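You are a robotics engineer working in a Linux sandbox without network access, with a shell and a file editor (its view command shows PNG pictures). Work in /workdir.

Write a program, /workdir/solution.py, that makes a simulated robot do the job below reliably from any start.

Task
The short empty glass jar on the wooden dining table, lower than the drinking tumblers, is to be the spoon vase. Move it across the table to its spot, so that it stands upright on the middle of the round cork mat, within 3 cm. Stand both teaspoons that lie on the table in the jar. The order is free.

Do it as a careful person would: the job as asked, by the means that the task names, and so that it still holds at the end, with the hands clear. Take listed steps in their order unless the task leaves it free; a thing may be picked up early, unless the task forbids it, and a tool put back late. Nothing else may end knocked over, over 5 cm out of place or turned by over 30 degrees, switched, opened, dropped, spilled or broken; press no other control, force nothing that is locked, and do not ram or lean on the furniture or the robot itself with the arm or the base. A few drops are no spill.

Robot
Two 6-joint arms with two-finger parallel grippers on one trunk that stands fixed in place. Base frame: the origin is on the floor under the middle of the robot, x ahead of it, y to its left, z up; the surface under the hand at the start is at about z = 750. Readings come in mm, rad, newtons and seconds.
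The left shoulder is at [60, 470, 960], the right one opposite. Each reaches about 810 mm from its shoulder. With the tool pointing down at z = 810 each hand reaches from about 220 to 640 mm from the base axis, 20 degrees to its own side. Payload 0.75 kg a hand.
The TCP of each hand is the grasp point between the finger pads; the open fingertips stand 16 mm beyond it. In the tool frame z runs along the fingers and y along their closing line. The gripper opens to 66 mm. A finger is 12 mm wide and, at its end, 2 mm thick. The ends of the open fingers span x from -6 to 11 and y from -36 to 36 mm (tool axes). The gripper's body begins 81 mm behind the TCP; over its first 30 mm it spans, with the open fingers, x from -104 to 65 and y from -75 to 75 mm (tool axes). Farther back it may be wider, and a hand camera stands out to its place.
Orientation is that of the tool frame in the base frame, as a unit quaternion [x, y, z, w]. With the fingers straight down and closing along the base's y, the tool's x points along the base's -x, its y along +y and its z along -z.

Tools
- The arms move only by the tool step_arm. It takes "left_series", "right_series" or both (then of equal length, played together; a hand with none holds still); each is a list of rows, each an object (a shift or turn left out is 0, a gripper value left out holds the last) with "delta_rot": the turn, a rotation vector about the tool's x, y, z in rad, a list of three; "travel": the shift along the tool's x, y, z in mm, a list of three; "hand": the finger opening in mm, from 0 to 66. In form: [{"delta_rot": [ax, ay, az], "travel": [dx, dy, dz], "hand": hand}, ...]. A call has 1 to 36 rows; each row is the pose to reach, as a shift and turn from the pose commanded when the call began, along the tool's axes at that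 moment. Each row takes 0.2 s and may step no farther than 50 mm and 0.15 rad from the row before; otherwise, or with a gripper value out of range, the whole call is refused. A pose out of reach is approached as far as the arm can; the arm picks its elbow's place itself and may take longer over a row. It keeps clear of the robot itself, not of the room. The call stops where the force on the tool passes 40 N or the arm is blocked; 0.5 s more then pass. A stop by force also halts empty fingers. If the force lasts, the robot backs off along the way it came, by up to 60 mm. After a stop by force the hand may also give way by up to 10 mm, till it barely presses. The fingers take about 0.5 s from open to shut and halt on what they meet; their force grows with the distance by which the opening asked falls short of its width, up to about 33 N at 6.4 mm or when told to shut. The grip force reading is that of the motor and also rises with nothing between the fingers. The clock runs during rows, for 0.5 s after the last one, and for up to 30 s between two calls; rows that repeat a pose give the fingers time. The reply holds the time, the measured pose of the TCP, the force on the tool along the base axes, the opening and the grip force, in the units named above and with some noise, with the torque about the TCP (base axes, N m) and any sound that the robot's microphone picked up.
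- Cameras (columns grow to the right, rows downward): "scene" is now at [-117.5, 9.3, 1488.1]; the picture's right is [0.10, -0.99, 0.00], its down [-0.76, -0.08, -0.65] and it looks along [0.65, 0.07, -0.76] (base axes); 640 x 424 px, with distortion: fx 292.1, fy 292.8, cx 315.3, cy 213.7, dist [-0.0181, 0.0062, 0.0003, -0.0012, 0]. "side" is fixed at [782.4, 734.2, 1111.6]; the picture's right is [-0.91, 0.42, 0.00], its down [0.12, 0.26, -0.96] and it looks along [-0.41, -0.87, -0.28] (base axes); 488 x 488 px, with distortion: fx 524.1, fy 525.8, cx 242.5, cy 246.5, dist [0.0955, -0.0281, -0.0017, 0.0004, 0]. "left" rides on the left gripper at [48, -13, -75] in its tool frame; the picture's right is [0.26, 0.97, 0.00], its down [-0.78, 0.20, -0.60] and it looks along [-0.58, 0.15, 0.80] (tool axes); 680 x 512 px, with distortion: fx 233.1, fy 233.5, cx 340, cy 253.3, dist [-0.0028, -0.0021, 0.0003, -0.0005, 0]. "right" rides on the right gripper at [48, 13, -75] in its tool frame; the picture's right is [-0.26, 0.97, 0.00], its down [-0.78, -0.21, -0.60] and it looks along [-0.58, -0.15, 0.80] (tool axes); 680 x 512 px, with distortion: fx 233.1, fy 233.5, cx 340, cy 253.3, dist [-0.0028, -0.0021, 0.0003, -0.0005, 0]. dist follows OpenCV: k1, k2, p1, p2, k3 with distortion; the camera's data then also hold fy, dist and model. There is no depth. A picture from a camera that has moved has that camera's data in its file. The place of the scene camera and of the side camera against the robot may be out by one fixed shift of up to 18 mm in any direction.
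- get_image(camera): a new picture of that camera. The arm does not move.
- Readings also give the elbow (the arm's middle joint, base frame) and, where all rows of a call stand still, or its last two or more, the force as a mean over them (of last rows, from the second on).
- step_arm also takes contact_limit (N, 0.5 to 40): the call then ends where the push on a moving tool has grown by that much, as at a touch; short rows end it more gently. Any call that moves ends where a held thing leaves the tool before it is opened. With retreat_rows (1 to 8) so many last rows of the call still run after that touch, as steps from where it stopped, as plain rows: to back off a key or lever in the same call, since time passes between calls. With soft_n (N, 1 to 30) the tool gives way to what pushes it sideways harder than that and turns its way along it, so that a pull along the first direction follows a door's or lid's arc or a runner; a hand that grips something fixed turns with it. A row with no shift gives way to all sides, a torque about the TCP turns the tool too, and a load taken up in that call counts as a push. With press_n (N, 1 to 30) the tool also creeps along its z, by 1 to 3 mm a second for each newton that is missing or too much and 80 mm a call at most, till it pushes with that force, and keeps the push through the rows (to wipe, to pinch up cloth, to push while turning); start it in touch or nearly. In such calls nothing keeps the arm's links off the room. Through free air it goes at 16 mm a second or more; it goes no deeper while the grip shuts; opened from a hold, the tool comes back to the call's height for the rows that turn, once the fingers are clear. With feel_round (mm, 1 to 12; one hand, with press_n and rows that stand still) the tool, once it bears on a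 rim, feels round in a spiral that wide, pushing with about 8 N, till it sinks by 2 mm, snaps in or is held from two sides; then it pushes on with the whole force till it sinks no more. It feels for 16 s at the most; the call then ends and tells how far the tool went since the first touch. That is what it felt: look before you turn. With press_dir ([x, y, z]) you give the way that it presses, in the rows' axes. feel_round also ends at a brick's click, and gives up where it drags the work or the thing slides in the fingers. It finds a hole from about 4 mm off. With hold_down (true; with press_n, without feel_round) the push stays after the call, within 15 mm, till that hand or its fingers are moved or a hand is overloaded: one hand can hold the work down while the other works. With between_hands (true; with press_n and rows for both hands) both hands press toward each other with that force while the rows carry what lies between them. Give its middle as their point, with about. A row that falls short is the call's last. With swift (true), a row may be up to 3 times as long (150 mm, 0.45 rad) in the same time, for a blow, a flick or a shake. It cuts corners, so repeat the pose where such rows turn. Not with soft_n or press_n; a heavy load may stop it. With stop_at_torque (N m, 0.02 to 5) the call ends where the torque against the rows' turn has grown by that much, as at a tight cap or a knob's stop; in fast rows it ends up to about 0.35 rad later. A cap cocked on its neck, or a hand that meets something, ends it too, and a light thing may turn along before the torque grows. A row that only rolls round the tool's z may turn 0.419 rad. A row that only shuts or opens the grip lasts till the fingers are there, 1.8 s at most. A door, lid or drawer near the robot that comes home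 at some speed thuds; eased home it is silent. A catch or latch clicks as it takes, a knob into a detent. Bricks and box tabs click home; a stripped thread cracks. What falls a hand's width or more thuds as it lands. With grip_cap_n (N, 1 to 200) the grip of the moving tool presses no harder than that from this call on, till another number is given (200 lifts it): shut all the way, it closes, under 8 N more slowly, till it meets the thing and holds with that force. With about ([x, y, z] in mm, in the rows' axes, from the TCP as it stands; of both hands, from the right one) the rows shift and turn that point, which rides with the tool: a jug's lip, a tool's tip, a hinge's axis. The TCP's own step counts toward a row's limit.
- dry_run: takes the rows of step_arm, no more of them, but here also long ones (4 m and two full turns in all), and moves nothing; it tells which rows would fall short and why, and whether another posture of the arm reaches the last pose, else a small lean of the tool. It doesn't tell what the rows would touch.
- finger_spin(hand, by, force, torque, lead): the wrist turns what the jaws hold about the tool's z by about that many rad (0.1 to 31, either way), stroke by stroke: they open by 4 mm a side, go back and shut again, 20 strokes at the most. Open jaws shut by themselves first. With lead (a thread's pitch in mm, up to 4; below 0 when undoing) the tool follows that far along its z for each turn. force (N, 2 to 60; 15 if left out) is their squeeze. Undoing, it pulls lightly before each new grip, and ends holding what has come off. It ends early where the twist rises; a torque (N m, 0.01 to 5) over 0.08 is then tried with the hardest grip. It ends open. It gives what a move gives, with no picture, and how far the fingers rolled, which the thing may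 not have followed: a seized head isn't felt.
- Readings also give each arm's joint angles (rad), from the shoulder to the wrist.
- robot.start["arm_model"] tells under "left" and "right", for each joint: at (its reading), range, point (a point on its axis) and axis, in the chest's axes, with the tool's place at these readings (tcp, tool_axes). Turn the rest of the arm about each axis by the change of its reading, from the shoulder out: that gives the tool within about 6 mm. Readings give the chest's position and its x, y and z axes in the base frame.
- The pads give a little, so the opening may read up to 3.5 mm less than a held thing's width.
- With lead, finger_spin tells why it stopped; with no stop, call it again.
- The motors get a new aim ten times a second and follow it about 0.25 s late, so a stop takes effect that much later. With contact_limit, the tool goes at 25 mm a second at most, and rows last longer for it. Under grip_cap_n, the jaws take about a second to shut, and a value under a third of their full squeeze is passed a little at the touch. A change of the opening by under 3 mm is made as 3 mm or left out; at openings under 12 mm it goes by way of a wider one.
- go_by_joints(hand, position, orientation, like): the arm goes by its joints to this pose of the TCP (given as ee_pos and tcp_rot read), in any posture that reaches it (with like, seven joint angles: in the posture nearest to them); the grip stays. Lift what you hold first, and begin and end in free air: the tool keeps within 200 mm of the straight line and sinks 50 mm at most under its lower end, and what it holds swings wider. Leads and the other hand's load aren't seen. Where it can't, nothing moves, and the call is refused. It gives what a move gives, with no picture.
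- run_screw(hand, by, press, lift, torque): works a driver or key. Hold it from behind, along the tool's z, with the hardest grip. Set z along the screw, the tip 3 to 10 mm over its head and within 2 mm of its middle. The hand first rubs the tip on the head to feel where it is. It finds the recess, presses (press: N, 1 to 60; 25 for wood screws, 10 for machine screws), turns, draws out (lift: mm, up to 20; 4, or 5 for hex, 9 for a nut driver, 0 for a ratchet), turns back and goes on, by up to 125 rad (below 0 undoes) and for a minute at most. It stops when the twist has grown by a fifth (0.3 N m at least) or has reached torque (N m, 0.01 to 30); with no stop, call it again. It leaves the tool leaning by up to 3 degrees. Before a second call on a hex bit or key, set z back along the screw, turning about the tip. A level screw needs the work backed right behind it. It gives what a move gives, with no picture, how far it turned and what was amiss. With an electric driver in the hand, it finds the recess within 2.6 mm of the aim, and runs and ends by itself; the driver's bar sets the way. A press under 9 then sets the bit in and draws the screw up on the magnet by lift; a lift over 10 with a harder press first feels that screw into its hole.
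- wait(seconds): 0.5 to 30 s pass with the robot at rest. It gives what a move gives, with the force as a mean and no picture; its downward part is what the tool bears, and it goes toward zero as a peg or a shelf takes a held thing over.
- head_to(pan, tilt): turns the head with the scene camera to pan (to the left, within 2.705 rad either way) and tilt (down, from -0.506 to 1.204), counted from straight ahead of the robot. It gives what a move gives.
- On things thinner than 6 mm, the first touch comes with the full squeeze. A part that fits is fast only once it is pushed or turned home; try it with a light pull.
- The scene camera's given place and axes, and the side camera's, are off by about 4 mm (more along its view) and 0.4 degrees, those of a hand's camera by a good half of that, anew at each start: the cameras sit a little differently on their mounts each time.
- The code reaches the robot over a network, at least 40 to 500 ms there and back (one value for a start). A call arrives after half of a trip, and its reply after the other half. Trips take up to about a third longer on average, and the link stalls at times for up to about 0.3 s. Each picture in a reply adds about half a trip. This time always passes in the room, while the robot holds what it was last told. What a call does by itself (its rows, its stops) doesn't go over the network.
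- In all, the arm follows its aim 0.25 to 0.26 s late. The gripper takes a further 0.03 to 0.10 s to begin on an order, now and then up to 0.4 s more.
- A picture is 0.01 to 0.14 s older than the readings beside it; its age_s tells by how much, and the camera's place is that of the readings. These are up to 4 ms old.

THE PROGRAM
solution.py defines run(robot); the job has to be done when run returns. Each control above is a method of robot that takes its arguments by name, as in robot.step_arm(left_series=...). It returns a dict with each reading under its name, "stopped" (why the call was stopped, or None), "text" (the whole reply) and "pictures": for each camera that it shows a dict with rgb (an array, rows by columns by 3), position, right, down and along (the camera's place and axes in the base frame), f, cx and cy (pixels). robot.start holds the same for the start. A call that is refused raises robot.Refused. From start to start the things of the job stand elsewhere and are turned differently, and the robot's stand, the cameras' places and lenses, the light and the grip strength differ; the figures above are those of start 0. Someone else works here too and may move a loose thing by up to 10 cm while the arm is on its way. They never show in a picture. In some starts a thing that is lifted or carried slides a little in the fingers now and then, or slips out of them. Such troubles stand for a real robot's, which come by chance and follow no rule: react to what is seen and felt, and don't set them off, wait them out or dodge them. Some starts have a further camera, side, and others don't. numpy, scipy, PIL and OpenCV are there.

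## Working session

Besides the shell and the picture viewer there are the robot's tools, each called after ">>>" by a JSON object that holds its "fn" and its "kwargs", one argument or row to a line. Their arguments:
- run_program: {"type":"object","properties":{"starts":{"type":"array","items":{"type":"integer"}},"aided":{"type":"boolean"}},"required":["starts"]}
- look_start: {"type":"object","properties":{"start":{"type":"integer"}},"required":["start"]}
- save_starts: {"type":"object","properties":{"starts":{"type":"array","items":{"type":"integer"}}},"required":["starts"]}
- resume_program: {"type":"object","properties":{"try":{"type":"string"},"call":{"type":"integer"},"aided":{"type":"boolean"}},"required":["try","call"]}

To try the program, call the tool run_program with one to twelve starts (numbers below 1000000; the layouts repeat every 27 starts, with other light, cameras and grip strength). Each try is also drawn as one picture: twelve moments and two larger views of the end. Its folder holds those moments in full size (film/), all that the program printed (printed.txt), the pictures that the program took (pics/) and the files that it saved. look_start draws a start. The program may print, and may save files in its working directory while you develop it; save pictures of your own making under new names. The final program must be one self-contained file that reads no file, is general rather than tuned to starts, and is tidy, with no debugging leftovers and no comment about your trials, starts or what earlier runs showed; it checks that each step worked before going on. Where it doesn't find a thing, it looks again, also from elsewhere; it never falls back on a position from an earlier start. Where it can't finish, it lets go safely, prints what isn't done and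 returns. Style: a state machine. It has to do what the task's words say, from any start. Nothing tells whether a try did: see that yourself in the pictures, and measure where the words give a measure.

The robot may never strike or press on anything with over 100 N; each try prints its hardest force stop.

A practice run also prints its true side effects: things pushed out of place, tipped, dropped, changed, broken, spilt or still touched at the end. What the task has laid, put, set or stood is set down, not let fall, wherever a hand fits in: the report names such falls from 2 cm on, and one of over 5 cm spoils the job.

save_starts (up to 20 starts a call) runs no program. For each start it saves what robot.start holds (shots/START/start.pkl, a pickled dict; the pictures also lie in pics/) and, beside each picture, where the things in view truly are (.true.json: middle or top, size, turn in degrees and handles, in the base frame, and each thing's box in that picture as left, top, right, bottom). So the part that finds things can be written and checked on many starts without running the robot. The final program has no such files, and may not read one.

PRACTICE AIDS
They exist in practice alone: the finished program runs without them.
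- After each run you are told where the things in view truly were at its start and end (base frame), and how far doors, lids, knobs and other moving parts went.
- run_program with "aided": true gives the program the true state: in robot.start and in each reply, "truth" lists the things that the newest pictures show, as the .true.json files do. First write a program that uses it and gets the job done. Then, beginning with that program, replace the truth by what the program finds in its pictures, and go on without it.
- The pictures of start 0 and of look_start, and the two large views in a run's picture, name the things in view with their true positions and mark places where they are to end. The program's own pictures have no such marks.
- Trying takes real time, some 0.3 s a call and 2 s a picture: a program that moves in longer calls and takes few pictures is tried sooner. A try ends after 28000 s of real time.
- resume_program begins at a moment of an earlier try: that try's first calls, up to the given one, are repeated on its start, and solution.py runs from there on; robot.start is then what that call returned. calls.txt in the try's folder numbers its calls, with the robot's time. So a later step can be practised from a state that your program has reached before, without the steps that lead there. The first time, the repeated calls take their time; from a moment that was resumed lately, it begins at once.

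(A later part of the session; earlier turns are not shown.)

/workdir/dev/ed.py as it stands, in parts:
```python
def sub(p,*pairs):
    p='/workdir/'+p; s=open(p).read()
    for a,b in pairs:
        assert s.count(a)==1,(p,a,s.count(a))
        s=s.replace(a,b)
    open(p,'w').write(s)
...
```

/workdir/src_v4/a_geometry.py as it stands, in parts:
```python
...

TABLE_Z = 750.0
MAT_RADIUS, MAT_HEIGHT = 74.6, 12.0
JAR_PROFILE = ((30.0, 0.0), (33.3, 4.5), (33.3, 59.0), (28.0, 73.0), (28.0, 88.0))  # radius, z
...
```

```bash
cd /workdir && cat src/f_job.py
```

```text
# ---------------------------------------------------------------------------------- job

PLATFORM = (-19830.0, 0.0, 20000.0, 850.0)  # the robot's own, up to x = 170
LOOSE_UPRIGHT = spread((40, 40, 0.4), (0.3, 0.3, 0))
LOOSE_LYING = spread((40, 40, 0.4), (0.5, 0.3, 30))
LOOSE_PROPPED = spread((40, 40, 7), (8, 6, 30))
LEANING_HANDLES = leaning_handles()
SEARCH_TARGETS = np.array([(x, y, TABLE_Z) for x in (420, 620) for y in (0, -300, 300)])
CLEAR_SPOON = 0.62  # the score from which on a find is surely a spoon
ON_THE_MIDDLE = 18.0
MOST_SETBACKS, MOST_REPEATS = 16, 5


class Job:
    """A state machine: each state is a method that returns the next one."""

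    def __init__(self, robot):
        self.robot = robot
        self.belief = Belief()
        self.belief.reset("scene camera", spread(9, 0.45))
        self.arms = {side: Arm(side, robot, self.belief, self.read) for side in ("left", "right")}
        self.read(robot.start)
        self.mat, self.jar, self.spoon = Thing("mat", MAT), Thing("jar", JAR), Thing("spoon", SPOON)
        self.bystanders = []  # upright cylinders: x, y, radius, top
        self.handles = []  # points along each spoon that stands in the jar, from the jar's foot
        self.doubted = []  # (shape, place) where a closer look showed no such thing
        self.setbacks = []
        self.calibrated = self.jar_placed = False
        self.offered = 0  # how often a spoon has been brought to the jar
        self.counted = self.spoons_left = True
        self.worker = self.held = self.picked_at = self.pinch = self.plan = None
        self.first_scene = self.scene = None

    def run(self):
        state = self.begin
        while state:
            try:
                state = state()
            except Setback as setback:
                print(f"Setback: {setback}.")
                self.setbacks.append(str(setback))
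                state = self.let_go if self.patience() > -2 else None
        undone = []
        if not self.jar_placed:
            undone.append("the jar is not on the middle of the mat")
        if self.spoons_left:
            undone.append("both teaspoons are seen in the jar, yet one more seems to lie on the table"
                          if len(self.handles) == 2 else
                          f"only {len(self.handles)} of the 2 teaspoons seen standing in the jar")
        print("Not done: " + "; ".join(undone) if undone else "The jar is on the mat, with both teaspoons.")

    def repeats(self):
        """How often the last setback had happened before."""
        return self.setbacks[:-1].count(self.setbacks[-1]) if self.setbacks else 0

    def patience(self):
        """How many more setbacks may be tried again."""
        most_repeated = max(collections.Counter(self.setbacks).values(), default=0)
        return min(MOST_SETBACKS - len(self.setbacks), MOST_REPEATS - most_repeated)

    # ---- seeing

    def read(self, reply):
        for arm in self.arms.values():
            arm.read(reply)

    def picture(self, camera):
        return self.robot.get_image(camera=camera)["pictures"][camera]

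    def view(self, camera):
        return View(self.picture(camera), self.arms, camera)

    def place(self, thing):
        return thing.pose(self.belief)[:3, 3]

    def floor(self, x, y):
        middle = self.place(self.mat)
        return TABLE_Z + MAT_HEIGHT * (np.hypot(x - middle[0], y - middle[1]) < MAT_RADIUS - 15)

    def candidates(self, view, shape, area, count):
        if shape is FALLEN_JAR and not view.arm:
            view = view.without(self.first_scene)
        return search(view, self.belief, shape, area, count, bare_table if shape is MAT else self.floor)

    def looseness(self, shape, pose):
        if shape in (MAT, JAR):
            return LOOSE_UPRIGHT
        ends = carry(pose, [(x, 0, 0) for x in (-SPOON_HALF, 0, SPOON_HALF)])
        on_mat = min(gap(end, self.place(self.mat)) for end in ends) < MAT_RADIUS
        return LOOSE_PROPPED if on_mat else LOOSE_LYING

    def merit(self, view, near, shape, score, pose):
        """A find's score, in the light of what is expected and of what has proved false."""
        if not view.arm:
            score -= 0.12 * sum(other is shape and gap(place, pose[:, 3]) < 50
                                for other, place in self.doubted)
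        if near is None or shape is SPOON and score < CLEAR_SPOON:
            return score
        if shape is SPOON:
            return 2 - gap(near, pose[:, 3]) / 1000
        return score + 0.08 * (shape is JAR) - gap(near, pose[:, 3]) / 1000

    def spot(self, view, thing, area, least=0.45, near=None, may_have_fallen=False):
        """Looks for a resting thing in an area of a view, and measures it. True if it is there.

        The fallen jar's outline also fits the standing jar fairly well, so it ranks lower.
        """
        either = may_have_fallen and thing is self.jar and self.setbacks
        found = [(self.merit(view, near, shape, score, pose), shape, score, pose)
                 for shape in ((JAR, FALLEN_JAR) if either else (thing.shape,))
                 for score, pose in self.candidates(view, shape, area, 3)]
        found.sort(key=lambda entry: 0.16 * (entry[1] is FALLEN_JAR) - entry[0])
        for merit, shape, score, pose in found:
            if merit < least or self.is_something_else(view, shape, score, pose):
                continue
            looseness = self.looseness(shape, pose)
            if thing.origin is None:
                thing.put(self.belief, pose, looseness * (10, 10, 1, 1, 1, 10))
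            if track(self.belief, view, thing, shape, pose, looseness):
                return True
        return False

    def is_something_else(self, view, shape, score, pose):
        """Whether a "jar" looks more like a shaker or a tumbler, or a "spoon" is one in the jar."""
        if shape in (JAR, FALLEN_JAR):
            return any(self.candidates(view, rival, around(pose[:, 3], 20), 1)[0][0] > score + 0.05
                       for rival in (SHAKER, TUMBLER))
        if shape is SPOON:
            to_camera = invert(view.pose(self.belief))
            middle = view.pixels(carry(to_camera, pose[:3, 3]))
            shown = [view.pixels(carry(to_camera, self.place(self.jar) + line)) for line in self.handles]
            return any(np.linalg.norm(pixels - middle, axis=1).min() < 5 for pixels in shown)
        return False

    def confirm(self, view, thing, radius):
        """Measures a thing again, and tells how far it is from where it was thought to be."""
        before, wide = thing.pose(self.belief), radius > 50
        if not self.spot(view, thing, around(before[:, 3], radius), near=before[:, 3], may_have_fallen=wide):
            if wide:
                self.doubted.append((thing.shape, before[:3, 3]))
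            raise Setback(f"the {thing.name} does not show where it was")
        self.doubted = [(shape, place) for shape, place in self.doubted
                        if shape is not thing.shape or gap(place, self.place(thing)) > 50]
        change = difference(thing.pose(self.belief), before)
        return np.linalg.norm(change[:3]) + SPOON_HALF * abs(change[5])

    def find(self, thing, scene, near=None):
        """Finds a thing in the scene picture or, failing that, with the hands' cameras."""
        areas, targets = [WORK_AREA], list(SEARCH_TARGETS)
        if thing.origin is not None:
            targets.sort(key=lambda target: gap(target, self.place(thing)))
            if near is None:
                areas.insert(0, around(self.place(thing), 20))
        if any(self.spot(scene, thing, area, near=near, may_have_fallen=True) for area in areas):
            return
        for target in targets:
            arm = self.arms["left" if target[1] > 0 else "right"]
            self.look_at(arm, target, 380, 15 * DEG)
            seen = self.spot(self.view(arm.side), thing, around(target, 220), 0.52, may_have_fallen=True)
            self.park(arm)
            if seen:
                return
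        raise Setback(f"no {thing.name} is to be seen")

    def find_bystanders(self, scene):
        """The tall things on the table, as upright cylinders."""
        found = [(*self.place(self.jar)[:2], 0, 0)]
        for shape in (SHAKER, TUMBLER):
            for score, pose in self.candidates(scene, shape, ((230, 950), WORK_AREA[1]), 3):
                if score > 0.55 and min(gap(pose[:, 3], other) for other in found) > 48:
                    found.append((*pose[:2, 3], shape.radius.max() + 2, TABLE_Z + shape.z[-1] + 8))
        return found[1:]

    def measure_mount(self, view):
        def relative(state):
            return invert(view.pose(state)) @ view.arm.tool(state)

        match = Match(view, Fingertips(view.arm.opening), relative(self.belief), relative,
                      {view.name + " camera"}, self.belief, reaches=(12, 5, 2))
        if match.good():
            self.belief.adopt(match.belief)

    def measure_mat(self, view):
        """Measures the mat with a camera so far out that the table seems higher or lower."""
        area = around(self.place(self.mat), 110)
        found = [search(view, self.belief, MAT, area, 1, lambda x, y, rise=rise: bare_table(x, y) + rise)[0]
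                 for rise in range(-48, 49, 12)]
        _, shown = max(found, key=lambda entry: entry[0])
        if not track(self.belief, view, self.mat, MAT, make_pose((*shown[:2, 3], TABLE_Z)), LOOSE_UPRIGHT, shown=shown):
            self.doubted.append((MAT, self.place(self.mat)))
            raise Setback("the mat does not show where it was")

    def measure_held_spoon(self, backgrounds):
        """Sees how the spoon has turned or slid in the fingers, against views taken without it."""
        arm, held = self.worker, self.spoon.own_pose(self.belief)
        changes = np.array(list(itertools.product(degrees(-39, 39, 1.5), degrees(-9, 9, 1.5), range(-9, 10, 3))))
        poses = np.array([make_pose(TIP, about_y(turn) @ about_z(swing)) @ make_pose(-TIP) @ held
                          @ make_pose((slide, 0, 0)) for turn, swing, slide in changes])
        fits = 0
        for earlier in backgrounds:
            view = self.view(earlier.name)
            fits += view.newcomer(earlier, HELD_SPOON, invert(view.pose(self.belief)) @ arm.tool() @ poses)
        best = np.argmax(fits - 0.16 * np.square(changes / (40 * DEG, 9 * DEG, 6)).sum(1))
        if fits[best] < 0.22:
            raise Setback("the spoon does not show in the fingers")
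        if abs(changes[best, 0]) > 16 * DEG:
            raise Setback("the spoon has turned in the fingers")
        self.spoon.put(self.belief, poses[best], spread(2, 2), arm)
        return fits[best], changes[best]

    # ---- planning

    def other(self, arm):
        return self.arms["left" if arm.side == "right" else "right"]

    def obstacles(self, table=22, jar=True):
        """What each arm has to keep off; table is the height allowed for the flat things on it."""
        fixed = self.bystanders + [PLATFORM, (500, 0, 5000, TABLE_Z + table)]
        if self.jar.origin is not None and not self.jar.holder:
            foot = self.place(self.jar)
            fixed += [(*foot[:2], JAR_RADIUS if self.jar.shape is JAR else 56, foot[2] + JAR_HEIGHT)] * jar
            fixed += [(x, y, 3, z + 6) for line in self.handles for x, y, z in foot + line[:7:3]]
        hands = {arm: carry(arm.tool(), [(-10, 0, -80), (0, 0, -200)]) for arm in self.arms.values()}
        return {arm: fixed + [(x, y, radius, 2000.0) for (x, y, _), radius
                              in zip(hands[self.other(arm)], (110, 60))] for arm in hands}

    def choose(self, purpose, options, *arguments):
        """The best plan; the more often a setback has come, the more it differs from the last."""
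        dice = np.random.default_rng(len(self.setbacks))
        whim = 1.5 * self.repeats()
        plan = best_plan([(cost + whim * dice.random(), *rest) for cost, *rest in options], *arguments)
        if not plan.arm:
            raise Setback(f"no hand can get at {purpose}")
        return plan

    def ways_to_mat(self):
        """Options for taking the standing jar to the mat: a grip, and the jar's frames."""
        start, goal = self.place(self.jar), self.place(self.mat) + MAT_HEIGHT * UP
        route = [np.r_[place[:2], TABLE_Z + CARRY_HEIGHT] for place in jar_route(start, goal, self.bystanders)]
        for arm, first, last in itertools.product(self.arms.values(), degrees(-75, 75, 15), degrees(-30, 30, 30)):
            frames = [make_pose(place, about_z(heading(place - arm.chain.shoulder) + turn)) for place, turn
                      in zip([start, *route, goal], (first, first, (first + last) / 2, last, last))]
            for tilt in degrees(10, 73, 7):
                yield ((tilt - 30 * DEG) / 0.3) ** 2 + first**2 + last**2, arm, (neck_grip(tilt), frames)

    def ways_to_stand(self):
        """The same for the fallen jar: to stand it up or, second best, to draw it nearer first."""
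        lying, mat = self.jar.pose(self.belief), self.place(self.mat)
        place = lying[:3, 3]
        foot = mat + MAT_HEIGHT * UP if gap(place, mat) < MAT_RADIUS + JAR_RADIUS + 10 else place
        for arm in self.arms.values():
            ways = [(turn**2, degrees(25, 88, 9), righting(lying, foot, turn)) for turn in degrees(-180, 180, 30)]
            for pull, turn in itertools.product((90, 160), degrees(-60, 60, 30)):
                goal = np.r_[place[:2], TABLE_Z] + pull * level(heading(arm.chain.shoulder - place) + turn)
                room = min([gap(goal, mat) - MAT_RADIUS] + [gap(point, other) - other[2] for other in self.bystanders
                                                            for point in (goal, (place + goal) / 2)])
                if room > 60:
                    places = (place, place + CARRY_HEIGHT * UP, goal + CARRY_HEIGHT * UP, goal)
                    frames = [make_pose(point, lying[:3, :3]) @ FALLEN_JAR.foot for point in places]
                    ways.append((18 + turn**2 - pull / 60, degrees(40, 130, 15), frames))
            for (cost, tilts, frames), roll, lean in itertools.product(ways, (0, np.pi), degrees(-30, 30, 15)):
                for tilt in tilts:
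                    yield (cost + ((tilt - 65 * DEG) / 0.6) ** 2 + roll / 2 + (lean / 0.4) ** 2, arm,
                           (neck_grip(tilt, roll, lean), frames))

    def plan_jar(self):
        upright = self.jar.shape is JAR

        def poses(_, grip, frames):
            way = [frame @ grip for a, b in zip(frames, frames[1:]) for frame in between(a, b, 70, 0.5)]
            return [outlook(carry(frames[0], 50 * UP), (frames[0] @ grip)[:3, :3], 260 if upright else 210),
                    backed(frames[0] @ grip, 25, 15), frames[0] @ grip, *way, backed(way[-1], 60, 50)]

        options = self.ways_to_mat() if upright else self.ways_to_stand()
        return self.choose("the jar", options, poses, self.obstacles(table=0, jar=False), FULL_OPENING)
< truncated lines 278-283 >
...oses(_, azimuth, incline):
            way = way_in(jar, in_hand, azimuth, incline)
            return way + [backed(way[-1], 70, 25)]

        options = [((turn / 0.6) ** 2 + ((incline - 12 * DEG) / 0.08) ** 2, arm,
                    (heading(jar - arm.chain.shoulder) + turn, incline))
                   for turn in degrees(-72, 72, 6) for incline in degrees(4, 24, 4)]
        return options, poses, self.obstacles(), RELEASE_OPENING

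    def plan_spoon(self):
        spoon = self.spoon.pose(self.belief)

        def poses(_, *settings):
            grip = handle_grip(spoon, *settings)
            return [outlook(spoon[:3, 3], grip[:3, :3], 260), shifted(grip, 30 * UP), grip,
                    shifted(grip, 70 * UP)]

        @functools.cache
        def standing_cost(arm, *settings):
            return best_plan(*self.ways_in(arm, invert(handle_grip(spoon, *settings)) @ spoon)).cost

        options = [(((hold + 52) / 9) ** 2 + ((lean - 8 * DEG) / 0.25) ** 2 + roll + (skew / 0.08) ** 2,
                    arm, (hold, lean, roll, skew))
                   for arm in self.arms.values() for hold in (-52, -34) for lean in degrees(-40, 36, 4)
                   for roll in (0, np.pi) for skew in degrees(-30, 30, 6)]
        return self.choose("the spoon", options, poses, self.obstacles(table=-100), SPOON_OPENING,
                           lambda arm, *settings: standing_cost(arm, *settings[:3]))

    # ---- moving

    def travel(self, arm, goal):
        """Swings an arm to a posture, by way of raised ones where the direct way lacks room."""
        obstacles = self.obstacles()[arm]

        def raised(q):
            pose = arm.tool(q=q)
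            inward = level(heading(arm.chain.shoulder - pose[:3, 3]))
            yield []
            for lift, back in ((70, 0), (140, 0), (120, 70), (220, 120)):
                for _, course in arm.courses([pose, shifted(pose, lift * UP + back * inward)]):
                    if np.abs(course[0] - q).max() < 0.1:
                        yield [course[1]]

        def merit(route):
            legs = list(zip([arm.q] + route, route))
            rooms = [arm.room(q, obstacles, arm.opening, arm.load) for a, b in legs
                     for q in np.linspace(a, b, 3 + int(np.abs(b - a).max() / 0.12))[1:-1]]
            return min(*rooms, 40) - sum(2 + np.abs(b - a).max() for a, b in legs[1:])

        routes = [[goal]]
        if merit([goal]) < 38:
            routes = [up + down + [goal] for up in raised(arm.q) for down in raised(goal)]
        for q in max(routes, key=merit):
            arm.swing(q)

    def park(self, arm):
        pose = make_pose((250, -660 * arm.chain.sign, 1000), tool_axes(-0.6 * arm.chain.sign, 0))
        goal = min(arm.courses([pose]), key=lambda entry: entry[0])[1][0]
        if np.abs(goal - arm.q).max() > 0.15:
            self.travel(arm, goal)

    def look_at(self, arm, target, distance, tilt, azimuth=None):
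        """Points a hand's camera at target, from about this direction."""
        if azimuth is None:
            azimuth = heading(target - arm.chain.shoulder)
        options = [((turn / 0.3) ** 2 + ((slope - tilt) / 0.2) ** 2, arm, (azimuth + turn, slope))
                   for turn in degrees(-60, 60, 10) for slope in degrees(0, 70, 10)]
        plan = self.choose("a place to look from", options,
                           lambda _, *direction: [outlook(target, tool_axes(*direction), distance)],
                           self.obstacles(), FULL_OPENING)
        self.travel(arm, plan.start)
        if arm.opening < FULL_OPENING - 4:
            arm.grip(FULL_OPENING)

    def take(self, thing, in_hand, sigmas, opening, widest):
        """Shuts the fingers towards this opening and checks that the thing halts them."""
        arm = self.worker
        arm.grip(opening)
        if not arm.blocked() or arm.opening > widest:
            raise Setback(f"the fingers have not shut on the {thing.name}")
        self.held, self.picked_at, self.pinch = thing, arm.tool(), arm.opening
        thing.put(self.belief, in_hand, sigmas, arm)

    def check_hold(self):
        """Feels that the thing is still held, and by a handle's taper how far it has slid."""
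        opening = self.worker.opening
        if not self.worker.blocked():
            raise Setback(f"the {self.held.name} has slipped out of the fingers")
        if self.held is self.spoon:
            slide = np.clip((opening - self.pinch) / Spoon.TAPER, -20, 20)
            self.spoon.origin = self.spoon.origin @ make_pose((slide, 0, 0))
        self.pinch = opening

    def release(self):
        """Opens the fingers and draws the hand back."""
        arm, thing = self.worker, self.held
        if thing is self.jar:
            pose = thing.pose(self.belief)
            x, y, _ = carry(pose, JAR_HEIGHT / 2 * UP)
            thing.shape = JAR if pose[2, 2] > 0.7 else FALLEN_JAR
            pose = make_pose((x, y, self.floor(x, y)), about_z(heading(pose[:, 2]) * (thing.shape is FALLEN_JAR)))
            thing.put(self.belief, pose, self.looseness(thing.shape, pose) * (0.1, 0.1, 1, 1, 1, 1))
        elif thing:
            thing.origin = thing.holder = None
        self.held, arm.load = None, NO_LOAD
        arm.grip(FULL_OPENING if thing is self.jar or arm.opening > 45 else max(arm.opening, RELEASE_OPENING))
        pose = arm.tool()
        arm.move(backed(pose, 25, 8))
        arm.withdraw(backed(pose, 45, 32)[:3, 3] - pose[:3, 3])
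        self.worker = None

    # ---- states

    def begin(self):
        for arm in self.arms.values():
            arm.aim_at(arm.q)
        self.read(self.robot.head_to(pan=0.0, tilt=0.85))
        return self.survey

    def survey(self):
        """Clears the view, sees how things stand, and picks the next step."""
        for arm in sorted(self.arms.values(), key=lambda arm: arm.chain.sign * arm.tool()[1, 3]):
            self.park(arm)
        scene = self.scene = self.view("scene")
        self.first_scene = self.first_scene or scene
        self.find(self.mat, scene)
        if not self.calibrated:
            return self.calibrate
        self.jar_placed = False
        self.find(self.jar, scene)
        self.jar_placed = self.jar.shape is JAR and gap(self.place(self.jar), self.place(self.mat)) < ON_THE_MIDDLE
        self.bystanders = self.find_bystanders(scene)
        if not self.jar_placed:
            return self.approach_jar
        if not self.counted:
            return self.count_spoons
        if len(self.handles) == 2:
            self.spoons_left = self.spot(scene, self.spoon, WORK_AREA, least=CLEAR_SPOON)
            return self.approach_spoon if self.spoons_left else None
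        self.counted = False  # unless a lying one is found, the jar needs another look
        self.find(self.spoon, scene, near=self.place(self.jar))
        self.counted = True
        return self.approach_spoon

    def calibrate(self):
        """Each hand looks at its fingertips and at the mat, to learn its errors."""
        for arm in self.arms.values():
            radial = heading(self.place(self.mat) - arm.chain.shoulder)
            for distance, tilt, turn in ((330, 10, 0), (280, 45, 30), (280, 45, -30)):
                self.look_at(arm, self.place(self.mat), distance, tilt * DEG, radial + turn * DEG)
                picture = self.picture(arm.side)
                self.measure_mount(View(picture, self.arms, arm.side, fingers_hide=False))
                self.measure_mat(View(picture, self.arms, arm.side))
            self.park(arm)
        self.calibrated = True
        return self.survey

    def approach_jar(self):
        plan = self.plan_jar()
        self.travel(plan.arm, plan.start)
        plan.arm.grip(FULL_OPENING)
        self.confirm(self.view(plan.arm.side), self.jar, 130)
        self.plan = self.plan_jar()
        if self.plan.arm is not plan.arm:
            self.park(plan.arm)
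        if np.abs(self.plan.start - self.plan.arm.q).max() > 0.12:
            self.travel(self.plan.arm, self.plan.start)
        return self.grip_jar

    def grip_jar(self):
        arm = self.worker = self.plan.arm
        shape, (grip, frames) = self.jar.shape, self.plan.settings

        def frame():
            pose = self.jar.pose(self.belief)
            return make_pose(pose[:3, 3], frames[0][:3, :3]) if shape is JAR else pose @ shape.foot

        arm.grip(FULL_OPENING)
        for back, up in ((65, 25), (25, 15), (18, 11)) if shape is JAR else ((65, 25), (50, 20)):
            arm.settle(backed(frame() @ grip, back, up), tolerance=back / 8)
            if self.confirm(self.view(arm.side), self.jar, 25) > 16:
                raise Setback("the jar has moved")
        arm.settle(backed(frame() @ grip, 10, 6), tolerance=2, step=6)
        arm.settle(frame() @ grip, step=6)
        if np.linalg.norm(arm.miss(frame() @ grip)) > 4:
            raise Setback("the fingers do not get round the jar's neck")
        in_hand = invert(arm.tool()) @ frame()
        in_hand[1, 3] = 0
        self.take(self.jar, in_hand, spread((3, 1, 3), (2, 3, 0)), LIGHT_HOLD if shape is JAR else FIRM_HOLD, 60)
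        return self.carry_jar if shape is JAR else self.stand_jar

    def move_jar(self):
        grip, frames = self.plan.settings
        for frame in frames[1:-1]:
            self.worker.settle(frame @ grip, tolerance=6, step=10)
            self.check_hold()

    def stand_jar(self):
        """Turns the fallen jar upright, or draws it nearer, and puts it down."""
        grip, frames = self.plan.settings
        self.move_jar()
        if not self.worker.touch_down(frames[-1] @ grip, 20):
            raise Setback("the fallen jar does not come to rest")
        self.release()
        return self.survey

    def carry_jar(self):
        self.move_jar()
        return self.set_jar

    def set_jar(self):
        """Lowers the jar onto the mat, while the other hand watches."""
        arm, watcher = self.worker, self.other(self.worker)
        grip, frames = self.plan.settings
        self.look_at(watcher, self.place(self.mat) + 30 * UP, 330, 40 * DEG)
        self.confirm(self.view(watcher.side), self.mat, 120)
        down = make_pose(self.place(self.mat) + MAT_HEIGHT * UP, frames[-1][:3, :3]) @ grip
        arm.settle(shifted(down, (CARRY_HEIGHT - MAT_HEIGHT) * UP), tolerance=6, step=10)
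        self.check_hold()
        if not arm.touch_down(down, 16):
            raise Setback("the jar does not come to rest on the mat")
        self.release()
        self.confirm(self.view(watcher.side), self.jar, 40)
        return self.survey

    def approach_spoon(self):
        plan = self.plan_spoon()
        self.travel(plan.arm, plan.start)
        plan.arm.grip(FULL_OPENING)
        moved = self.confirm(self.view(plan.arm.side), self.spoon, 130)
        self.plan = self.plan_spoon()
        if self.plan.arm is not plan.arm:
            self.park(plan.arm)
        if moved > 40 or np.abs(self.plan.start - self.plan.arm.q).max() > 0.3:
            self.travel(self.plan.arm, self.plan.start)
            self.confirm(self.view(self.plan.arm.side), self.spoon, 40)
        return self.grip_spoon

    def grip_spoon(self):
        arm = self.worker = self.plan.arm

        def grip():
            return handle_grip(self.spoon.pose(self.belief), *self.plan.settings)

        arm.grip(SPOON_OPENING)
        for up in (60, 24):
            arm.settle(shifted(grip(), up * UP), tolerance=up / 8)
            pose = self.spoon.pose(self.belief)
            if not track(self.belief, self.view(arm.side), self.spoon, SPOON, pose, spread((4, 8, 1), (1, 1, 4))):
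                raise Setback("the spoon has moved")
        arm.settle(shifted(grip(), 8 * UP), tolerance=3, step=8)
        arm.touch_down(grip(), 14)
        spoon = self.spoon.pose(self.belief)
        lying = make_pose(spoon[:3, 3], about_z(heading(spoon[:, 0])))
        in_hand = invert(handle_grip(spoon, *self.plan.settings[:3])) @ lying
        self.take(self.spoon, in_hand, spread((3, 1, 4), (4, 4, 1.5)), 0.0, 19)
        arm.load = np.c_[carry(in_hand, SPOON_BALLS[:, :3]), SPOON_BALLS[:, 3]]
        arm.withdraw(70 * UP)
        self.check_hold()
        return self.carry_spoon

    def carry_spoon(self):
        arm = self.worker
        self.offered, self.counted = self.offered + 1, False
        self.plan = self.choose("the jar's mouth", *self.ways_in(arm, self.spoon.own_pose(self.belief)))
        self.travel(arm, self.plan.start)
        self.check_hold()
        return self.stand_spoon

    def stand_spoon(self):
        """Lowers the spoon into the jar, bowl first, while the other hand watches."""
        arm, watcher = self.worker, self.other(self.worker)

        def way():
            return way_in(self.place(self.jar), self.spoon.own_pose(self.belief), *self.plan.settings)

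        self.look_at(watcher, self.place(self.jar) + 120 * UP, 300, 50 * DEG,
                     self.plan.settings[0] + watcher.chain.sign * 130 * DEG)
        background = self.view(watcher.side)
        self.confirm(background, self.jar, 40)
        for _ in range(4):
            arm.settle(way()[1], tolerance=4)
            self.check_hold()
            self.measure_held_spoon((background, self.scene))
            tips = [carry(pose @ self.spoon.own_pose(self.belief), SPOON_TIP) for pose in (arm.tool(), way()[1])]
            if gap(*tips) < 4.5:
                break
        else:
            raise Setback("the spoon does not come over the jar's mouth")
        arm.settle(way()[2], tolerance=6, step=8)
        self.check_hold()
        arm.move(way()[3], step=8)
        self.check_hold()
        self.release()
        return self.count_spoons

    def count_spoons(self):
        """Counts the handles that all three cameras see leaning in the jar."""
        bars = []
        for arm in self.arms.values():
            self.look_at(arm, self.place(self.jar) + 80 * UP, 320, 50 * DEG)
        for camera in ("left", "right", "scene"):
            view = self.view(camera)
            if view.arm:
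                self.confirm(view, self.jar, 40)
                self.park(view.arm)
            bars.append(view.bars(carry(invert(view.pose(self.belief)), self.place(self.jar) + LEANING_HANDLES)))
        self.handles = LEANING_HANDLES[list(itertools.islice(clearest_bars(bars, 0.45), min(self.offered, 2)))]
        self.counted = True
        return self.survey

    def let_go(self):
        """After a setback: takes what is held back to where it came from, and frees the hand."""
        arm = self.worker
        if arm:
            self.read(self.robot.wait(seconds=1.0))
            if self.held and arm.blocked():
                for q in arm.trail[:0:-1]:
                    arm.swing(q)
                arm.settle(shifted(self.picked_at, 16 * UP), tolerance=6)
                arm.touch_down(self.picked_at, 20)
            self.release()
        return self.survey if self.patience() > 0 else None


def run(robot):
    Job(robot).run()
```

```bash
cd /workdir && sed -n 274,286p src/f_job.py && cat dev/wrap.py | head -80 && cat dev/build.py && python3 - <<'E'
import sys; sys.path.insert(0,'dev')
from ed import sub
sub('src/f_job.py',("                if room > 60:\n","                if room > 60 and goal[0] > NEAR_EDGE + 120:\n"))
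sub('src/a_geometry.py',("TABLE_Z = 750.0\n","TABLE_Z, NEAR_EDGE = 750.0, 250.0\n"))
E
python3 dev/build.py && tail -5 solution.py
```

```text
                    backed(frames[0] @ grip, 25, 15), frames[0] @ grip, *way, backed(way[-1], 60, 50)]

        options = self.ways_to_mat() if upright else self.ways_to_stand()
        return self.choose("the jar", options, poses, self.obstacles(table=0, jar=False), FULL_OPENING)

    def ways_in(self, arm, in_hand):
        """What best_plan needs to choose how this arm stands a spoon, held so, in the jar."""
        jar = self.place(self.jar)

        def poses(_, azimuth, incline):
            way = way_in(jar, in_hand, azimuth, incline)
            return way + [backed(way[-1], 70, 25)]



# ======================================================================= dev wrapper
import pickle as _pk, time as _tm, traceback as _tb
np.set_printoptions(precision=1,suppress=True,linewidth=200)
_L=[]; _OUT=[]; _TRUTH={}; _T=[0]
def say(*a): _OUT.append(f'{_T[0]:6.1f} #{len(_L)} '+' '.join(str(x) for x in a))
class _Rec:
    def __init__(s,r): s._r=r; s.Refused=r.Refused; s.start=r.start; s._note(r.start)
    def _note(s,rep):
        _T[0]=rep.get('t',_T[0])
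        if rep.get('truth'):
            for n in {t['name'] for t in rep['truth']}: _TRUTH[n]=[t for t in rep['truth'] if t['name']==n and 'centre' in t]
    def __getattr__(s,n):
        def f(**k):
            try: rep=getattr(s._r,n)(**k)
            except s.Refused as e: _L.append((n,k,str(e))); raise
            _L.append((n,k,rep)); s._note(rep)
            if rep.get('stopped'): say('STOPPED',rep['stopped'][:110])
            return rep
        return f
def _wrap(cls,name,after=None,before=None):
    o=getattr(cls,name) if cls else globals()[name]
    def f(*a,**k):
        if before: before(*a,**k)
        r=o(*a,**k)
        if after: after(r,*a,**k)
        return r
    f.__name__=name
    if cls: setattr(cls,name,f)
    else: globals()[name]=f
def _err(thing,b):
    p=thing.pose(b); key={'mat':'cork trivet','jar':'empty jelly jar','spoon':'teaspoon'}[thing.name]
    c=p[:3,3]+p[:3,2]*{'mat':6,'jar':44,'spoon':3.5}[thing.name]-p[:3,2]*10*(thing.shape is FALLEN_JAR)
    T=_TRUTH.get(key)
    if not T: return f'at {c}'
    t=min(T,key=lambda t:np.linalg.norm(c-t['centre'])); o=f'at {c} err {c-t["centre"]}'
    if thing.name=='spoon' and not thing.holder: o+=f' yaw {(heading(p[:,0])/DEG-t["yaw"]+180)%360-180:.1f}'
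    return o
_M=[None]; _S=[None]
def _set(p):
    s=p.settings
    return [np.arccos(-s[0][2,2]),np.pi*(s[0][1,1]<0),heading(s[1][0][:,1])-np.pi/2,heading(s[1][-1][:,0])] if np.ndim(s[0])==2 else s[:4]
_wrap(Match,'__init__',lambda r,m,*a,**k:_M.__setitem__(0,m))
_wrap(None,'search',lambda r,v,b,sh,area,n,fl:say('  search',v.name,{FALLEN_JAR:'fallen',MAT:'mat',JAR:'jar',SPOON:'spoon',SHAKER:'shaker',TUMBLER:'tumbler'}[sh],*[f'{s:.2f}@{p[0,3]:.0f},{p[1,3]:.0f}' for s,p in r]) if n>1 else None)
_wrap(None,'track',lambda r,b,v,t,*a,**k:say('  track',v.name,t.name+('-fallen' if a[0] is FALLEN_JAR else ''),r,f'q{_M[0].quality:.2f} v{_M[0].visible:.2f}','MOVED' if b.mean is _M[0].belief.mean and r else '',_err(t,b),('inhand '+str(b[t.name]*[1,1,1,57,57,57])) if t.holder else ''))
_wrap(Job,'measure_mount',lambda r,j,v:say('  mount',v.name,f'q{_M[0].quality:.2f}',j.belief[v.name+' camera'][:3],'joints',j.belief[v.name+' joints']/DEG))
_wrap(Job,'choose',lambda p,j,why,*a:say('  plan',why,p.arm.side,f'cost {p.cost:.1f}',[int(np.round(np.ravel(x)[0]/(DEG if abs(np.ravel(x)[0])<7 else 1))) for x in _set(p)],np.round(p.start/DEG).astype(int)))
_wrap(Job,'measure_held_spoon',lambda r,j,*a:say('  held',f'{r[0]:.2f}',r[1]*[57.3,57.3,1],_err(j.spoon,j.belief),'tip',carry(j.spoon.pose(j.belief),SPOON_TIP)-j.place(j.jar)))
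_wrap(Job,'find_bystanders',lambda r,j,*a:say('  bystanders',[tuple(int(x) for x in o[:3]) for o in r],'true',[t['centre'][:2] for k in ('salt shaker','pepper shaker') for t in _TRUTH.get(k,[])]))
_cb=clearest_bars
def clearest_bars(bars,least):
    cp=[(a,b.copy(),c) for a,b,c in bars]; o=[]
    for i in itertools.islice(_cb(cp,0.),3): o.append(' '.join(f'{b[i].mean():.2f}' for _,b,_ in cp)+f' {LEANING_HANDLES[i,0].round()}')
    say('  bars',*o,'true',[t['centre'] for t in _TRUTH.get('teaspoon',[])]); return _cb(bars,least)
_wrap(Arm,'aim_at',lambda r,a,q:say('    aim_at',a.side))
_wrap(Arm,'move',lambda r,a,g,**k:say('    move',a.side[0],np.round(a.tool()[:3,3]).astype(int),'miss',a.miss(g),f'rot{np.linalg.norm(difference(g,a.tool())[3:])/DEG:.1f}','lag',np.round((a.q-a.aim)*1000).astype(int),f'w{a.opening:.1f}'))
_wrap(Arm,'swing',lambda r,a,g:say('    swing',a.side,a.tool()[:3,3],'dq',np.round((a.q-g)*1000).astype(int),f'w{a.opening:.1f}'))
_wrap(Arm,'grip',lambda r,a,w:say('    grip',a.side,w,a.opening,'F',_L[-1][2][a.side+'_finger_force']))
_wrap(Arm,'touch_down',lambda r,a,g,b:say('  touch',r,a.miss(g)))
_wrap(Setback,'__init__',lambda r,e,m:say('SETBACK',m))
for _n in 'begin survey calibrate approach_jar grip_jar carry_jar stand_jar set_jar approach_spoon grip_spoon carry_spoon stand_spoon count_spoons let_go'.split():
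    if hasattr(Job,_n): _wrap(Job,_n,before=lambda j,_n=_n:say('STATE',_n))
_run=run
def run(robot,save=True):
    t0=_tm.process_time()
    try: _run(_Rec(robot))
    except Exception:
        say(_tb.format_exc()); print(_tb.format_exc()[-600:])
    say('cpu',_tm.process_time()-t0)
    if save:
        open('log.txt','w').write('\n'.join(_OUT)+'\n'); _pk.dump((robot.start,_L),open('log.pkl','wb'))
import sys; from load import source
open('/workdir/solution.py','w').write(source()+('' if 'final' in sys.argv else open('/workdir/dev/wrap.py').read()))
    except Exception:
        say(_tb.format_exc()); print(_tb.format_exc()[-600:])
    say('cpu',_tm.process_time()-t0)
    if save:
        open('log.txt','w').write('\n'.join(_OUT)+'\n'); _pk.dump((robot.start,_L),open('log.pkl','wb'))
```

>>> {"fn": "run_program", "kwargs": {
  "starts": [61,64,69,70,71,72,75,76,77,78,79,80],
  "aided": true
}}

```text
start 61: the program ran to its end; ended at 267 s after 127 calls; force stops 0; side effects: none; picture: runs/020_start61/film.png
truly, at the start (base frame, mm): empty jelly jar middle [566.0, -284.0, 794.0], turned -95.0 degrees; cork trivet middle [483.0, 113.0, 756.0], turned 101.0 degrees; teaspoon middle [467.0, 323.0, 753.0], turned -92.0 degrees; window stand middle [3360.0, 2600.0, 390.0], turned 0.0 degrees; teaspoon middle [471.0, -163.0, 753.0], turned -17.0 degrees; salt shaker middle [613.0, -170.0, 792.0], turned 90.0 degrees; pepper shaker middle [613.0, -110.0, 792.0], turned 90.0 degrees
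truly, at the end (base frame, mm): empty jelly jar middle [483.0, 113.0, 806.0], turned -106.0 degrees; cork trivet middle [483.0, 113.0, 756.0], turned 101.0 degrees; teaspoon middle [492.0, 109.0, 829.0], turned 131.0 degrees; teaspoon middle [483.0, 122.0, 830.0], turned -126.0 degrees; napkin middle [510.0, -450.0, 752.0], its own corners [[586.0, -527.0, 751.0], [587.0, -520.0, 752.0], [581.0, -522.0, 753.0], [580.0, -523.0, 754.0]], 26% lying open
The jar is on the mat, with both teaspoons.

start 64: the program ran to its end; ended at 780 s after 322 calls; force stops 0; side effects: none; picture: runs/020_start64/film.png
truly, at the start (base frame, mm): empty jelly jar middle [446.0, -381.0, 794.0], turned -69.0 degrees; cork trivet middle [424.0, -103.0, 756.0], turned -21.0 degrees; teaspoon middle [521.0, 110.0, 753.0], turned -57.0 degrees; teaspoon middle [571.0, -369.0, 753.0], turned 99.0 degrees
truly, at the end (base frame, mm): empty jelly jar middle [426.0, -103.0, 806.0], turned -81.0 degrees; cork trivet middle [424.0, -103.0, 756.0], turned -21.0 degrees; teaspoon middle [437.0, -103.0, 830.0], turned 147.0 degrees; teaspoon middle [430.0, -105.0, 831.0], turned 174.0 degrees; napkin middle [410.0, -600.0, 752.0], its own corners [[486.0, -677.0, 751.0], [487.0, -670.0, 752.0], [481.0, -672.0, 753.0], [480.0, -673.0, 754.0]], 26% lying open; fork middle [550.0, -580.0, 752.0], turned 90.0 degrees
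Setback: the right arm stopped in row 14 (right hand): the held thing left the tool; the commanded pose is now the measured one.
Setback: the right arm stopped in row 7 (right hand): the held thing left the tool; the commanded pose is now the measured one.
Setback: no spoon is to be seen.
Setback: no spoon is to be seen.
Setback: no spoon is to be seen.
Setback: no spoon is to be seen.
Setback: no spoon is to be seen.
Not done: only 1 of the 2 teaspoons seen standing in the jar

start 69: the program ran to its end; ended at 330 s after 142 calls; force stops 0; side effects: none; picture: runs/020_start69/film.png
truly, at the start (base frame, mm): empty jelly jar middle [570.0, -239.0, 794.0], turned -139.0 degrees; cork trivet middle [487.0, 18.0, 756.0], turned 121.0 degrees; teaspoon middle [481.0, 224.0, 753.0], turned -157.0 degrees; window stand middle [3260.0, 2550.0, 390.0], turned 0.0 degrees; teaspoon middle [435.0, -171.0, 753.0], turned -165.0 degrees; napkin middle [410.0, -500.0, 752.0], its own corners [[486.0, -577.0, 751.0], [487.0, -570.0, 752.0], [481.0, -572.0, 753.0], [480.0, -573.0, 754.0]], 26% lying open; fork middle [550.0, -480.0, 752.0], turned 90.0 degrees
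truly, at the end (base frame, mm): empty jelly jar middle [489.0, 18.0, 806.0], turned -145.0 degrees; cork trivet middle [487.0, 18.0, 756.0], turned 121.0 degrees; teaspoon middle [489.0, 9.0, 830.0], turned 131.0 degrees; teaspoon middle [498.0, 23.0, 829.0], turned -126.0 degrees; napkin middle [410.0, -500.0, 752.0], its own corners [[486.0, -577.0, 751.0], [487.0, -570.0, 752.0], [481.0, -572.0, 753.0], [480.0, -573.0, 754.0]], 26% lying open; fork middle [550.0, -480.0, 752.0], turned 90.0 degrees
Setback: the jar does not show where it was.
The jar is on the mat, with both teaspoons.

start 70: the program ran to its end; ended at 270 s after 125 calls; force stops 0; side effects: none; picture: runs/020_start70/film.png
truly, at the start (base frame, mm): empty jelly jar middle [427.0, -299.0, 794.0], turned -17.0 degrees; cork trivet middle [440.0, 33.0, 756.0], turned -23.0 degrees; teaspoon middle [490.0, 222.0, 753.0], turned -84.0 degrees; window stand middle [3310.0, 2500.0, 390.0], turned 0.0 degrees; teaspoon middle [472.0, -174.0, 753.0], turned 171.0 degrees; salt shaker middle [602.0, -270.0, 792.0], turned 90.0 degrees; pepper shaker middle [602.0, -210.0, 792.0], turned 90.0 degrees; napkin middle [460.0, -550.0, 752.0], its own corners [[536.0, -627.0, 751.0], [537.0, -620.0, 752.0], [531.0, -622.0, 753.0], [530.0, -623.0, 754.0]], 26% lying open; fork middle [600.0, -530.0, 752.0], turned 90.0 degrees
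truly, at the end (base frame, mm): empty jelly jar middle [440.0, 35.0, 806.0], turned -19.0 degrees; cork trivet middle [440.0, 33.0, 756.0], turned -23.0 degrees; teaspoon middle [447.0, 30.0, 829.0], turned 124.0 degrees; window stand middle [3310.0, 2500.0, 390.0], turned 0.0 degrees; teaspoon middle [440.0, 44.0, 830.0], turned -134.0 degrees; napkin middle [460.0, -550.0, 752.0], its own corners [[536.0, -627.0, 751.0], [537.0, -620.0, 752.0], [531.0, -622.0, 753.0], [530.0, -623.0, 754.0]], 26% lying open; fork middle [600.0, -530.0, 752.0], turned 90.0 degrees
The jar is on the mat, with both teaspoons.

start 71: the program ran to its end; ended at 258 s after 124 calls; force stops 0; side effects: none; picture: runs/020_start71/film.png
truly, at the start (base frame, mm): empty jelly jar middle [553.0, -354.0, 794.0], turned 10.0 degrees; cork trivet middle [529.0, -40.0, 756.0], turned 4.0 degrees; teaspoon middle [514.0, 209.0, 753.0], turned 103.0 degrees; teaspoon middle [474.0, -207.0, 753.0], turned -167.0 degrees; salt shaker middle [651.0, -320.0, 792.0], turned 90.0 degrees; napkin middle [460.0, -600.0, 752.0], its own corners [[536.0, -677.0, 751.0], [537.0, -670.0, 752.0], [531.0, -672.0, 753.0], [530.0, -673.0, 754.0]], 26% lying open; pepper shaker middle [651.0, -260.0, 792.0], turned 90.0 degrees; fork middle [600.0, -580.0, 752.0], turned 90.0 degrees
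truly, at the end (base frame, mm): empty jelly jar middle [530.0, -39.0, 806.0], turned 9.0 degrees; cork trivet middle [529.0, -40.0, 756.0], turned 4.0 degrees; teaspoon middle [542.0, -41.0, 830.0], turned 135.0 degrees; teaspoon middle [535.0, -35.0, 830.0], turned -150.0 degrees; napkin middle [460.0, -600.0, 752.0], its own corners [[536.0, -677.0, 751.0], [537.0, -670.0, 752.0], [531.0, -672.0, 753.0], [530.0, -673.0, 754.0]], 26% lying open; fork middle [600.0, -580.0, 752.0], turned 90.0 degrees
The jar is on the mat, with both teaspoons.

start 72: the program ran to its end; ended at 301 s after 131 calls; force stops 0; side effects: none; picture: runs/020_start72/film.png
truly, at the start (base frame, mm): empty jelly jar middle [476.0, -324.0, 794.0], turned 105.0 degrees; cork trivet middle [468.0, 40.0, 756.0], turned -87.0 degrees; teaspoon middle [409.0, 205.0, 753.0], turned -66.0 degrees; window stand middle [3210.0, 2550.0, 390.0], turned 0.0 degrees; teaspoon middle [511.0, -190.0, 753.0], turned 7.0 degrees; napkin middle [360.0, -500.0, 752.0], its own corners [[436.0, -577.0, 751.0], [437.0, -570.0, 752.0], [431.0, -572.0, 753.0], [430.0, -573.0, 754.0]], 26% lying open; fork middle [500.0, -480.0, 752.0], turned 90.0 degrees
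truly, at the end (base frame, mm): empty jelly jar middle [467.0, 41.0, 806.0], turned 103.0 degrees; cork trivet middle [468.0, 40.0, 756.0], turned -87.0 degrees; teaspoon middle [479.0, 37.0, 831.0], turned 119.0 degrees; teaspoon middle [475.0, 44.0, 829.0], turned -171.0 degrees; napkin middle [360.0, -500.0, 752.0], its own corners [[436.0, -577.0, 751.0], [437.0, -570.0, 752.0], [431.0, -572.0, 753.0], [430.0, -573.0, 754.0]], 26% lying open; fork middle [500.0, -480.0, 752.0], turned 90.0 degrees
Setback: the jar does not show where it was.
The jar is on the mat, with both teaspoons.

start 75: the program ran to its end; ended at 295 s after 130 calls; force stops 0; side effects: none; picture: runs/020_start75/film.png
truly, at the start (base frame, mm): empty jelly jar middle [493.0, -421.0, 794.0], turned -129.0 degrees; cork trivet middle [433.0, -66.0, 756.0], turned 62.0 degrees; teaspoon middle [513.0, 130.0, 753.0], turned -30.0 degrees; teaspoon middle [512.0, -255.0, 753.0], turned 65.0 degrees; salt shaker middle [623.0, -270.0, 792.0], turned 90.0 degrees; pepper shaker middle [623.0, -210.0, 792.0], turned 90.0 degrees; napkin middle [460.0, -550.0, 752.0], its own corners [[536.0, -627.0, 751.0], [537.0, -620.0, 752.0], [531.0, -622.0, 753.0], [530.0, -623.0, 754.0]], 26% lying open
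truly, at the end (base frame, mm): empty jelly jar middle [437.0, -65.0, 806.0], turned -103.0 degrees; cork trivet middle [433.0, -66.0, 756.0], turned 62.0 degrees; teaspoon middle [438.0, -73.0, 830.0], turned 143.0 degrees; teaspoon middle [445.0, -60.0, 829.0], turned -120.0 degrees; napkin middle [460.0, -550.0, 752.0], its own corners [[536.0, -627.0, 751.0], [537.0, -620.0, 752.0], [531.0, -622.0, 753.0], [530.0, -623.0, 754.0]], 26% lying open
The jar is on the mat, with both teaspoons.

start 76: the program ran to its end; ended at 262 s after 111 calls; force stops 0; side effects: jar h tipped; picture: runs/020_start76/film.png
truly, at the start (base frame, mm): empty jelly jar middle [396.0, -335.0, 794.0], turned -100.0 degrees; cork trivet middle [384.0, -31.0, 756.0], turned -45.0 degrees; teaspoon middle [503.0, 165.0, 753.0], turned 103.0 degrees; teaspoon middle [336.0, -267.0, 753.0], turned 2.0 degrees; salt shaker middle [546.0, -270.0, 792.0], turned 90.0 degrees; pepper shaker middle [546.0, -210.0, 792.0], turned 90.0 degrees; napkin middle [360.0, -550.0, 752.0], its own corners [[436.0, -627.0, 751.0], [437.0, -620.0, 752.0], [431.0, -622.0, 753.0], [430.0, -623.0, 754.0]], 26% lying open; fork middle [500.0, -530.0, 752.0], turned 90.0 degrees
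truly, at the end (base frame, mm): empty jelly jar middle [317.0, -344.0, 784.0], turned 139.0 degrees; cork trivet middle [384.0, -31.0, 756.0], turned -45.0 degrees; teaspoon middle [503.0, 165.0, 753.0], turned 103.0 degrees; window stand middle [3210.0, 2500.0, 390.0], turned 0.0 degrees; teaspoon middle [336.0, -266.0, 753.0], turned 1.0 degrees; napkin middle [360.0, -550.0, 752.0], its own corners [[436.0, -627.0, 751.0], [437.0, -620.0, 752.0], [431.0, -622.0, 753.0], [430.0, -623.0, 754.0]], 26% lying open; fork middle [500.0, -530.0, 752.0], turned 90.0 degrees; salt shaker middle [546.0, -270.0, 792.0], turned 90.0 degrees; pepper shaker middle [546.0, -210.0, 792.0], turned 90.0 degrees
Setback: the right arm stopped in row 4 (right hand): the held thing left the tool; the commanded pose is now the measured one.
Setback: the jar does not show where it was.
Setback: the right arm stopped in row 13 (right hand): the held thing left the tool; the commanded pose is now the measured one.
Setback: the jar does not show where it was.
Setback: the jar does not show where it was.
Setback: the jar does not show where it was.
Setback: the jar does not show where it was.
Not done: the jar is not on the middle of the mat; only 0 of the 2 teaspoons seen standing in the jar

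start 77: the program ran to its end; ended at 276 s after 123 calls; force stops 0; side effects: none; picture: runs/020_start77/film.png
truly, at the start (base frame, mm): empty jelly jar middle [427.0, -406.0, 794.0], turned -136.0 degrees; cork trivet middle [399.0, -77.0, 756.0], turned 98.0 degrees; teaspoon middle [542.0, 156.0, 753.0], turned 15.0 degrees; teaspoon middle [443.0, -264.0, 753.0], turned -166.0 degrees; salt shaker middle [600.0, -321.0, 792.0], turned 90.0 degrees; napkin middle [360.0, -550.0, 752.0], its own corners [[436.0, -627.0, 751.0], [437.0, -620.0, 752.0], [431.0, -622.0, 753.0], [430.0, -623.0, 754.0]], 26% lying open; pepper shaker middle [600.0, -261.0, 792.0], turned 90.0 degrees; fork middle [500.0, -530.0, 752.0], turned 90.0 degrees
truly, at the end (base frame, mm): empty jelly jar middle [400.0, -76.0, 806.0], turned -126.0 degrees; cork trivet middle [399.0, -77.0, 756.0], turned 98.0 degrees; teaspoon middle [405.0, -83.0, 830.0], turned 161.0 degrees; teaspoon middle [406.0, -68.0, 829.0], turned -102.0 degrees; napkin middle [360.0, -550.0, 752.0], its own corners [[436.0, -627.0, 751.0], [437.0, -620.0, 752.0], [431.0, -622.0, 753.0], [430.0, -623.0, 754.0]], 26% lying open; fork middle [500.0, -530.0, 752.0], turned 90.0 degrees
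The jar is on the mat, with both teaspoons.

start 78: the program ran to its end; ended at 334 s after 145 calls; force stops 0; side effects: none; picture: runs/020_start78/film.png
truly, at the start (base frame, mm): empty jelly jar middle [543.0, -310.0, 794.0], turned 72.0 degrees; cork trivet middle [457.0, -52.0, 756.0], turned -43.0 degrees; teaspoon middle [514.0, 150.0, 753.0], turned 81.0 degrees; teaspoon middle [389.0, -269.0, 753.0], turned -120.0 degrees
truly, at the end (base frame, mm): empty jelly jar middle [460.0, -48.0, 806.0], turned 92.0 degrees; cork trivet middle [457.0, -52.0, 756.0], turned -43.0 degrees; teaspoon middle [468.0, -53.0, 829.0], turned 123.0 degrees; teaspoon middle [461.0, -39.0, 830.0], turned -139.0 degrees; napkin middle [410.0, -500.0, 752.0], its own corners [[486.0, -577.0, 751.0], [487.0, -570.0, 752.0], [482.0, -572.0, 753.0], [480.0, -573.0, 754.0]], 26% lying open; fork middle [550.0, -480.0, 752.0], turned 90.0 degrees
Setback: the jar does not show where it was.
The jar is on the mat, with both teaspoons.

start 79: the program ran to its end; ended at 365 s after 152 calls; force stops 0; side effects: none; picture: runs/020_start79/film.png
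truly, at the start (base frame, mm): empty jelly jar middle [441.0, -328.0, 794.0], turned -97.0 degrees; cork trivet middle [448.0, -50.0, 756.0], turned -150.0 degrees; teaspoon middle [471.0, 156.0, 753.0], turned 29.0 degrees; window stand middle [3260.0, 2450.0, 390.0], turned 0.0 degrees; teaspoon middle [370.0, -208.0, 753.0], turned 171.0 degrees; salt shaker middle [532.0, -320.0, 792.0], turned 90.0 degrees; pepper shaker middle [532.0, -260.0, 792.0], turned 90.0 degrees; napkin middle [410.0, -600.0, 752.0], its own corners [[486.0, -677.0, 751.0], [487.0, -670.0, 752.0], [481.0, -672.0, 753.0], [480.0, -673.0, 754.0]], 26% lying open; fork middle [550.0, -580.0, 752.0], turned 90.0 degrees
truly, at the end (base frame, mm): empty jelly jar middle [448.0, -51.0, 806.0], turned -100.0 degrees; cork trivet middle [448.0, -50.0, 756.0], turned -150.0 degrees; teaspoon middle [461.0, -49.0, 831.0], turned 144.0 degrees; teaspoon middle [455.0, -47.0, 829.0], turned -154.0 degrees; napkin middle [410.0, -600.0, 752.0], its own corners [[486.0, -677.0, 751.0], [487.0, -670.0, 752.0], [481.0, -672.0, 753.0], [480.0, -673.0, 754.0]], 26% lying open; fork middle [550.0, -580.0, 752.0], turned 90.0 degrees
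Setback: no spoon is to be seen.
The jar is on the mat, with both teaspoons.

start 80: the program ran to its end; ended at 265 s after 128 calls; force stops 0; side effects: none; picture: runs/020_start80/film.png
truly, at the start (base frame, mm): empty jelly jar middle [506.0, -199.0, 794.0], turned 8.0 degrees; cork trivet middle [376.0, -52.0, 756.0], turned 81.0 degrees; teaspoon middle [511.0, 202.0, 753.0], turned -132.0 degrees; window stand middle [3260.0, 2500.0, 390.0], turned 0.0 degrees; teaspoon middle [387.0, -229.0, 753.0], turned -101.0 degrees; pepper shaker middle [581.0, -210.0, 792.0], turned 90.0 degrees; salt shaker middle [581.0, -270.0, 792.0], turned 90.0 degrees
truly, at the end (base frame, mm): empty jelly jar middle [375.0, -51.0, 806.0], turned 29.0 degrees; cork trivet middle [376.0, -52.0, 756.0], turned 81.0 degrees; teaspoon middle [375.0, -60.0, 830.0], turned 130.0 degrees; window stand middle [3260.0, 2500.0, 390.0], turned 0.0 degrees; teaspoon middle [383.0, -47.0, 829.0], turned -130.0 degrees; napkin middle [410.0, -550.0, 752.0], its own corners [[486.0, -627.0, 751.0], [487.0, -620.0, 752.0], [481.0, -622.0, 753.0], [480.0, -623.0, 754.0]], 26% lying open; fork middle [550.0, -530.0, 752.0], turned 90.0 degrees
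The jar is on the mat, with both teaspoons.
```

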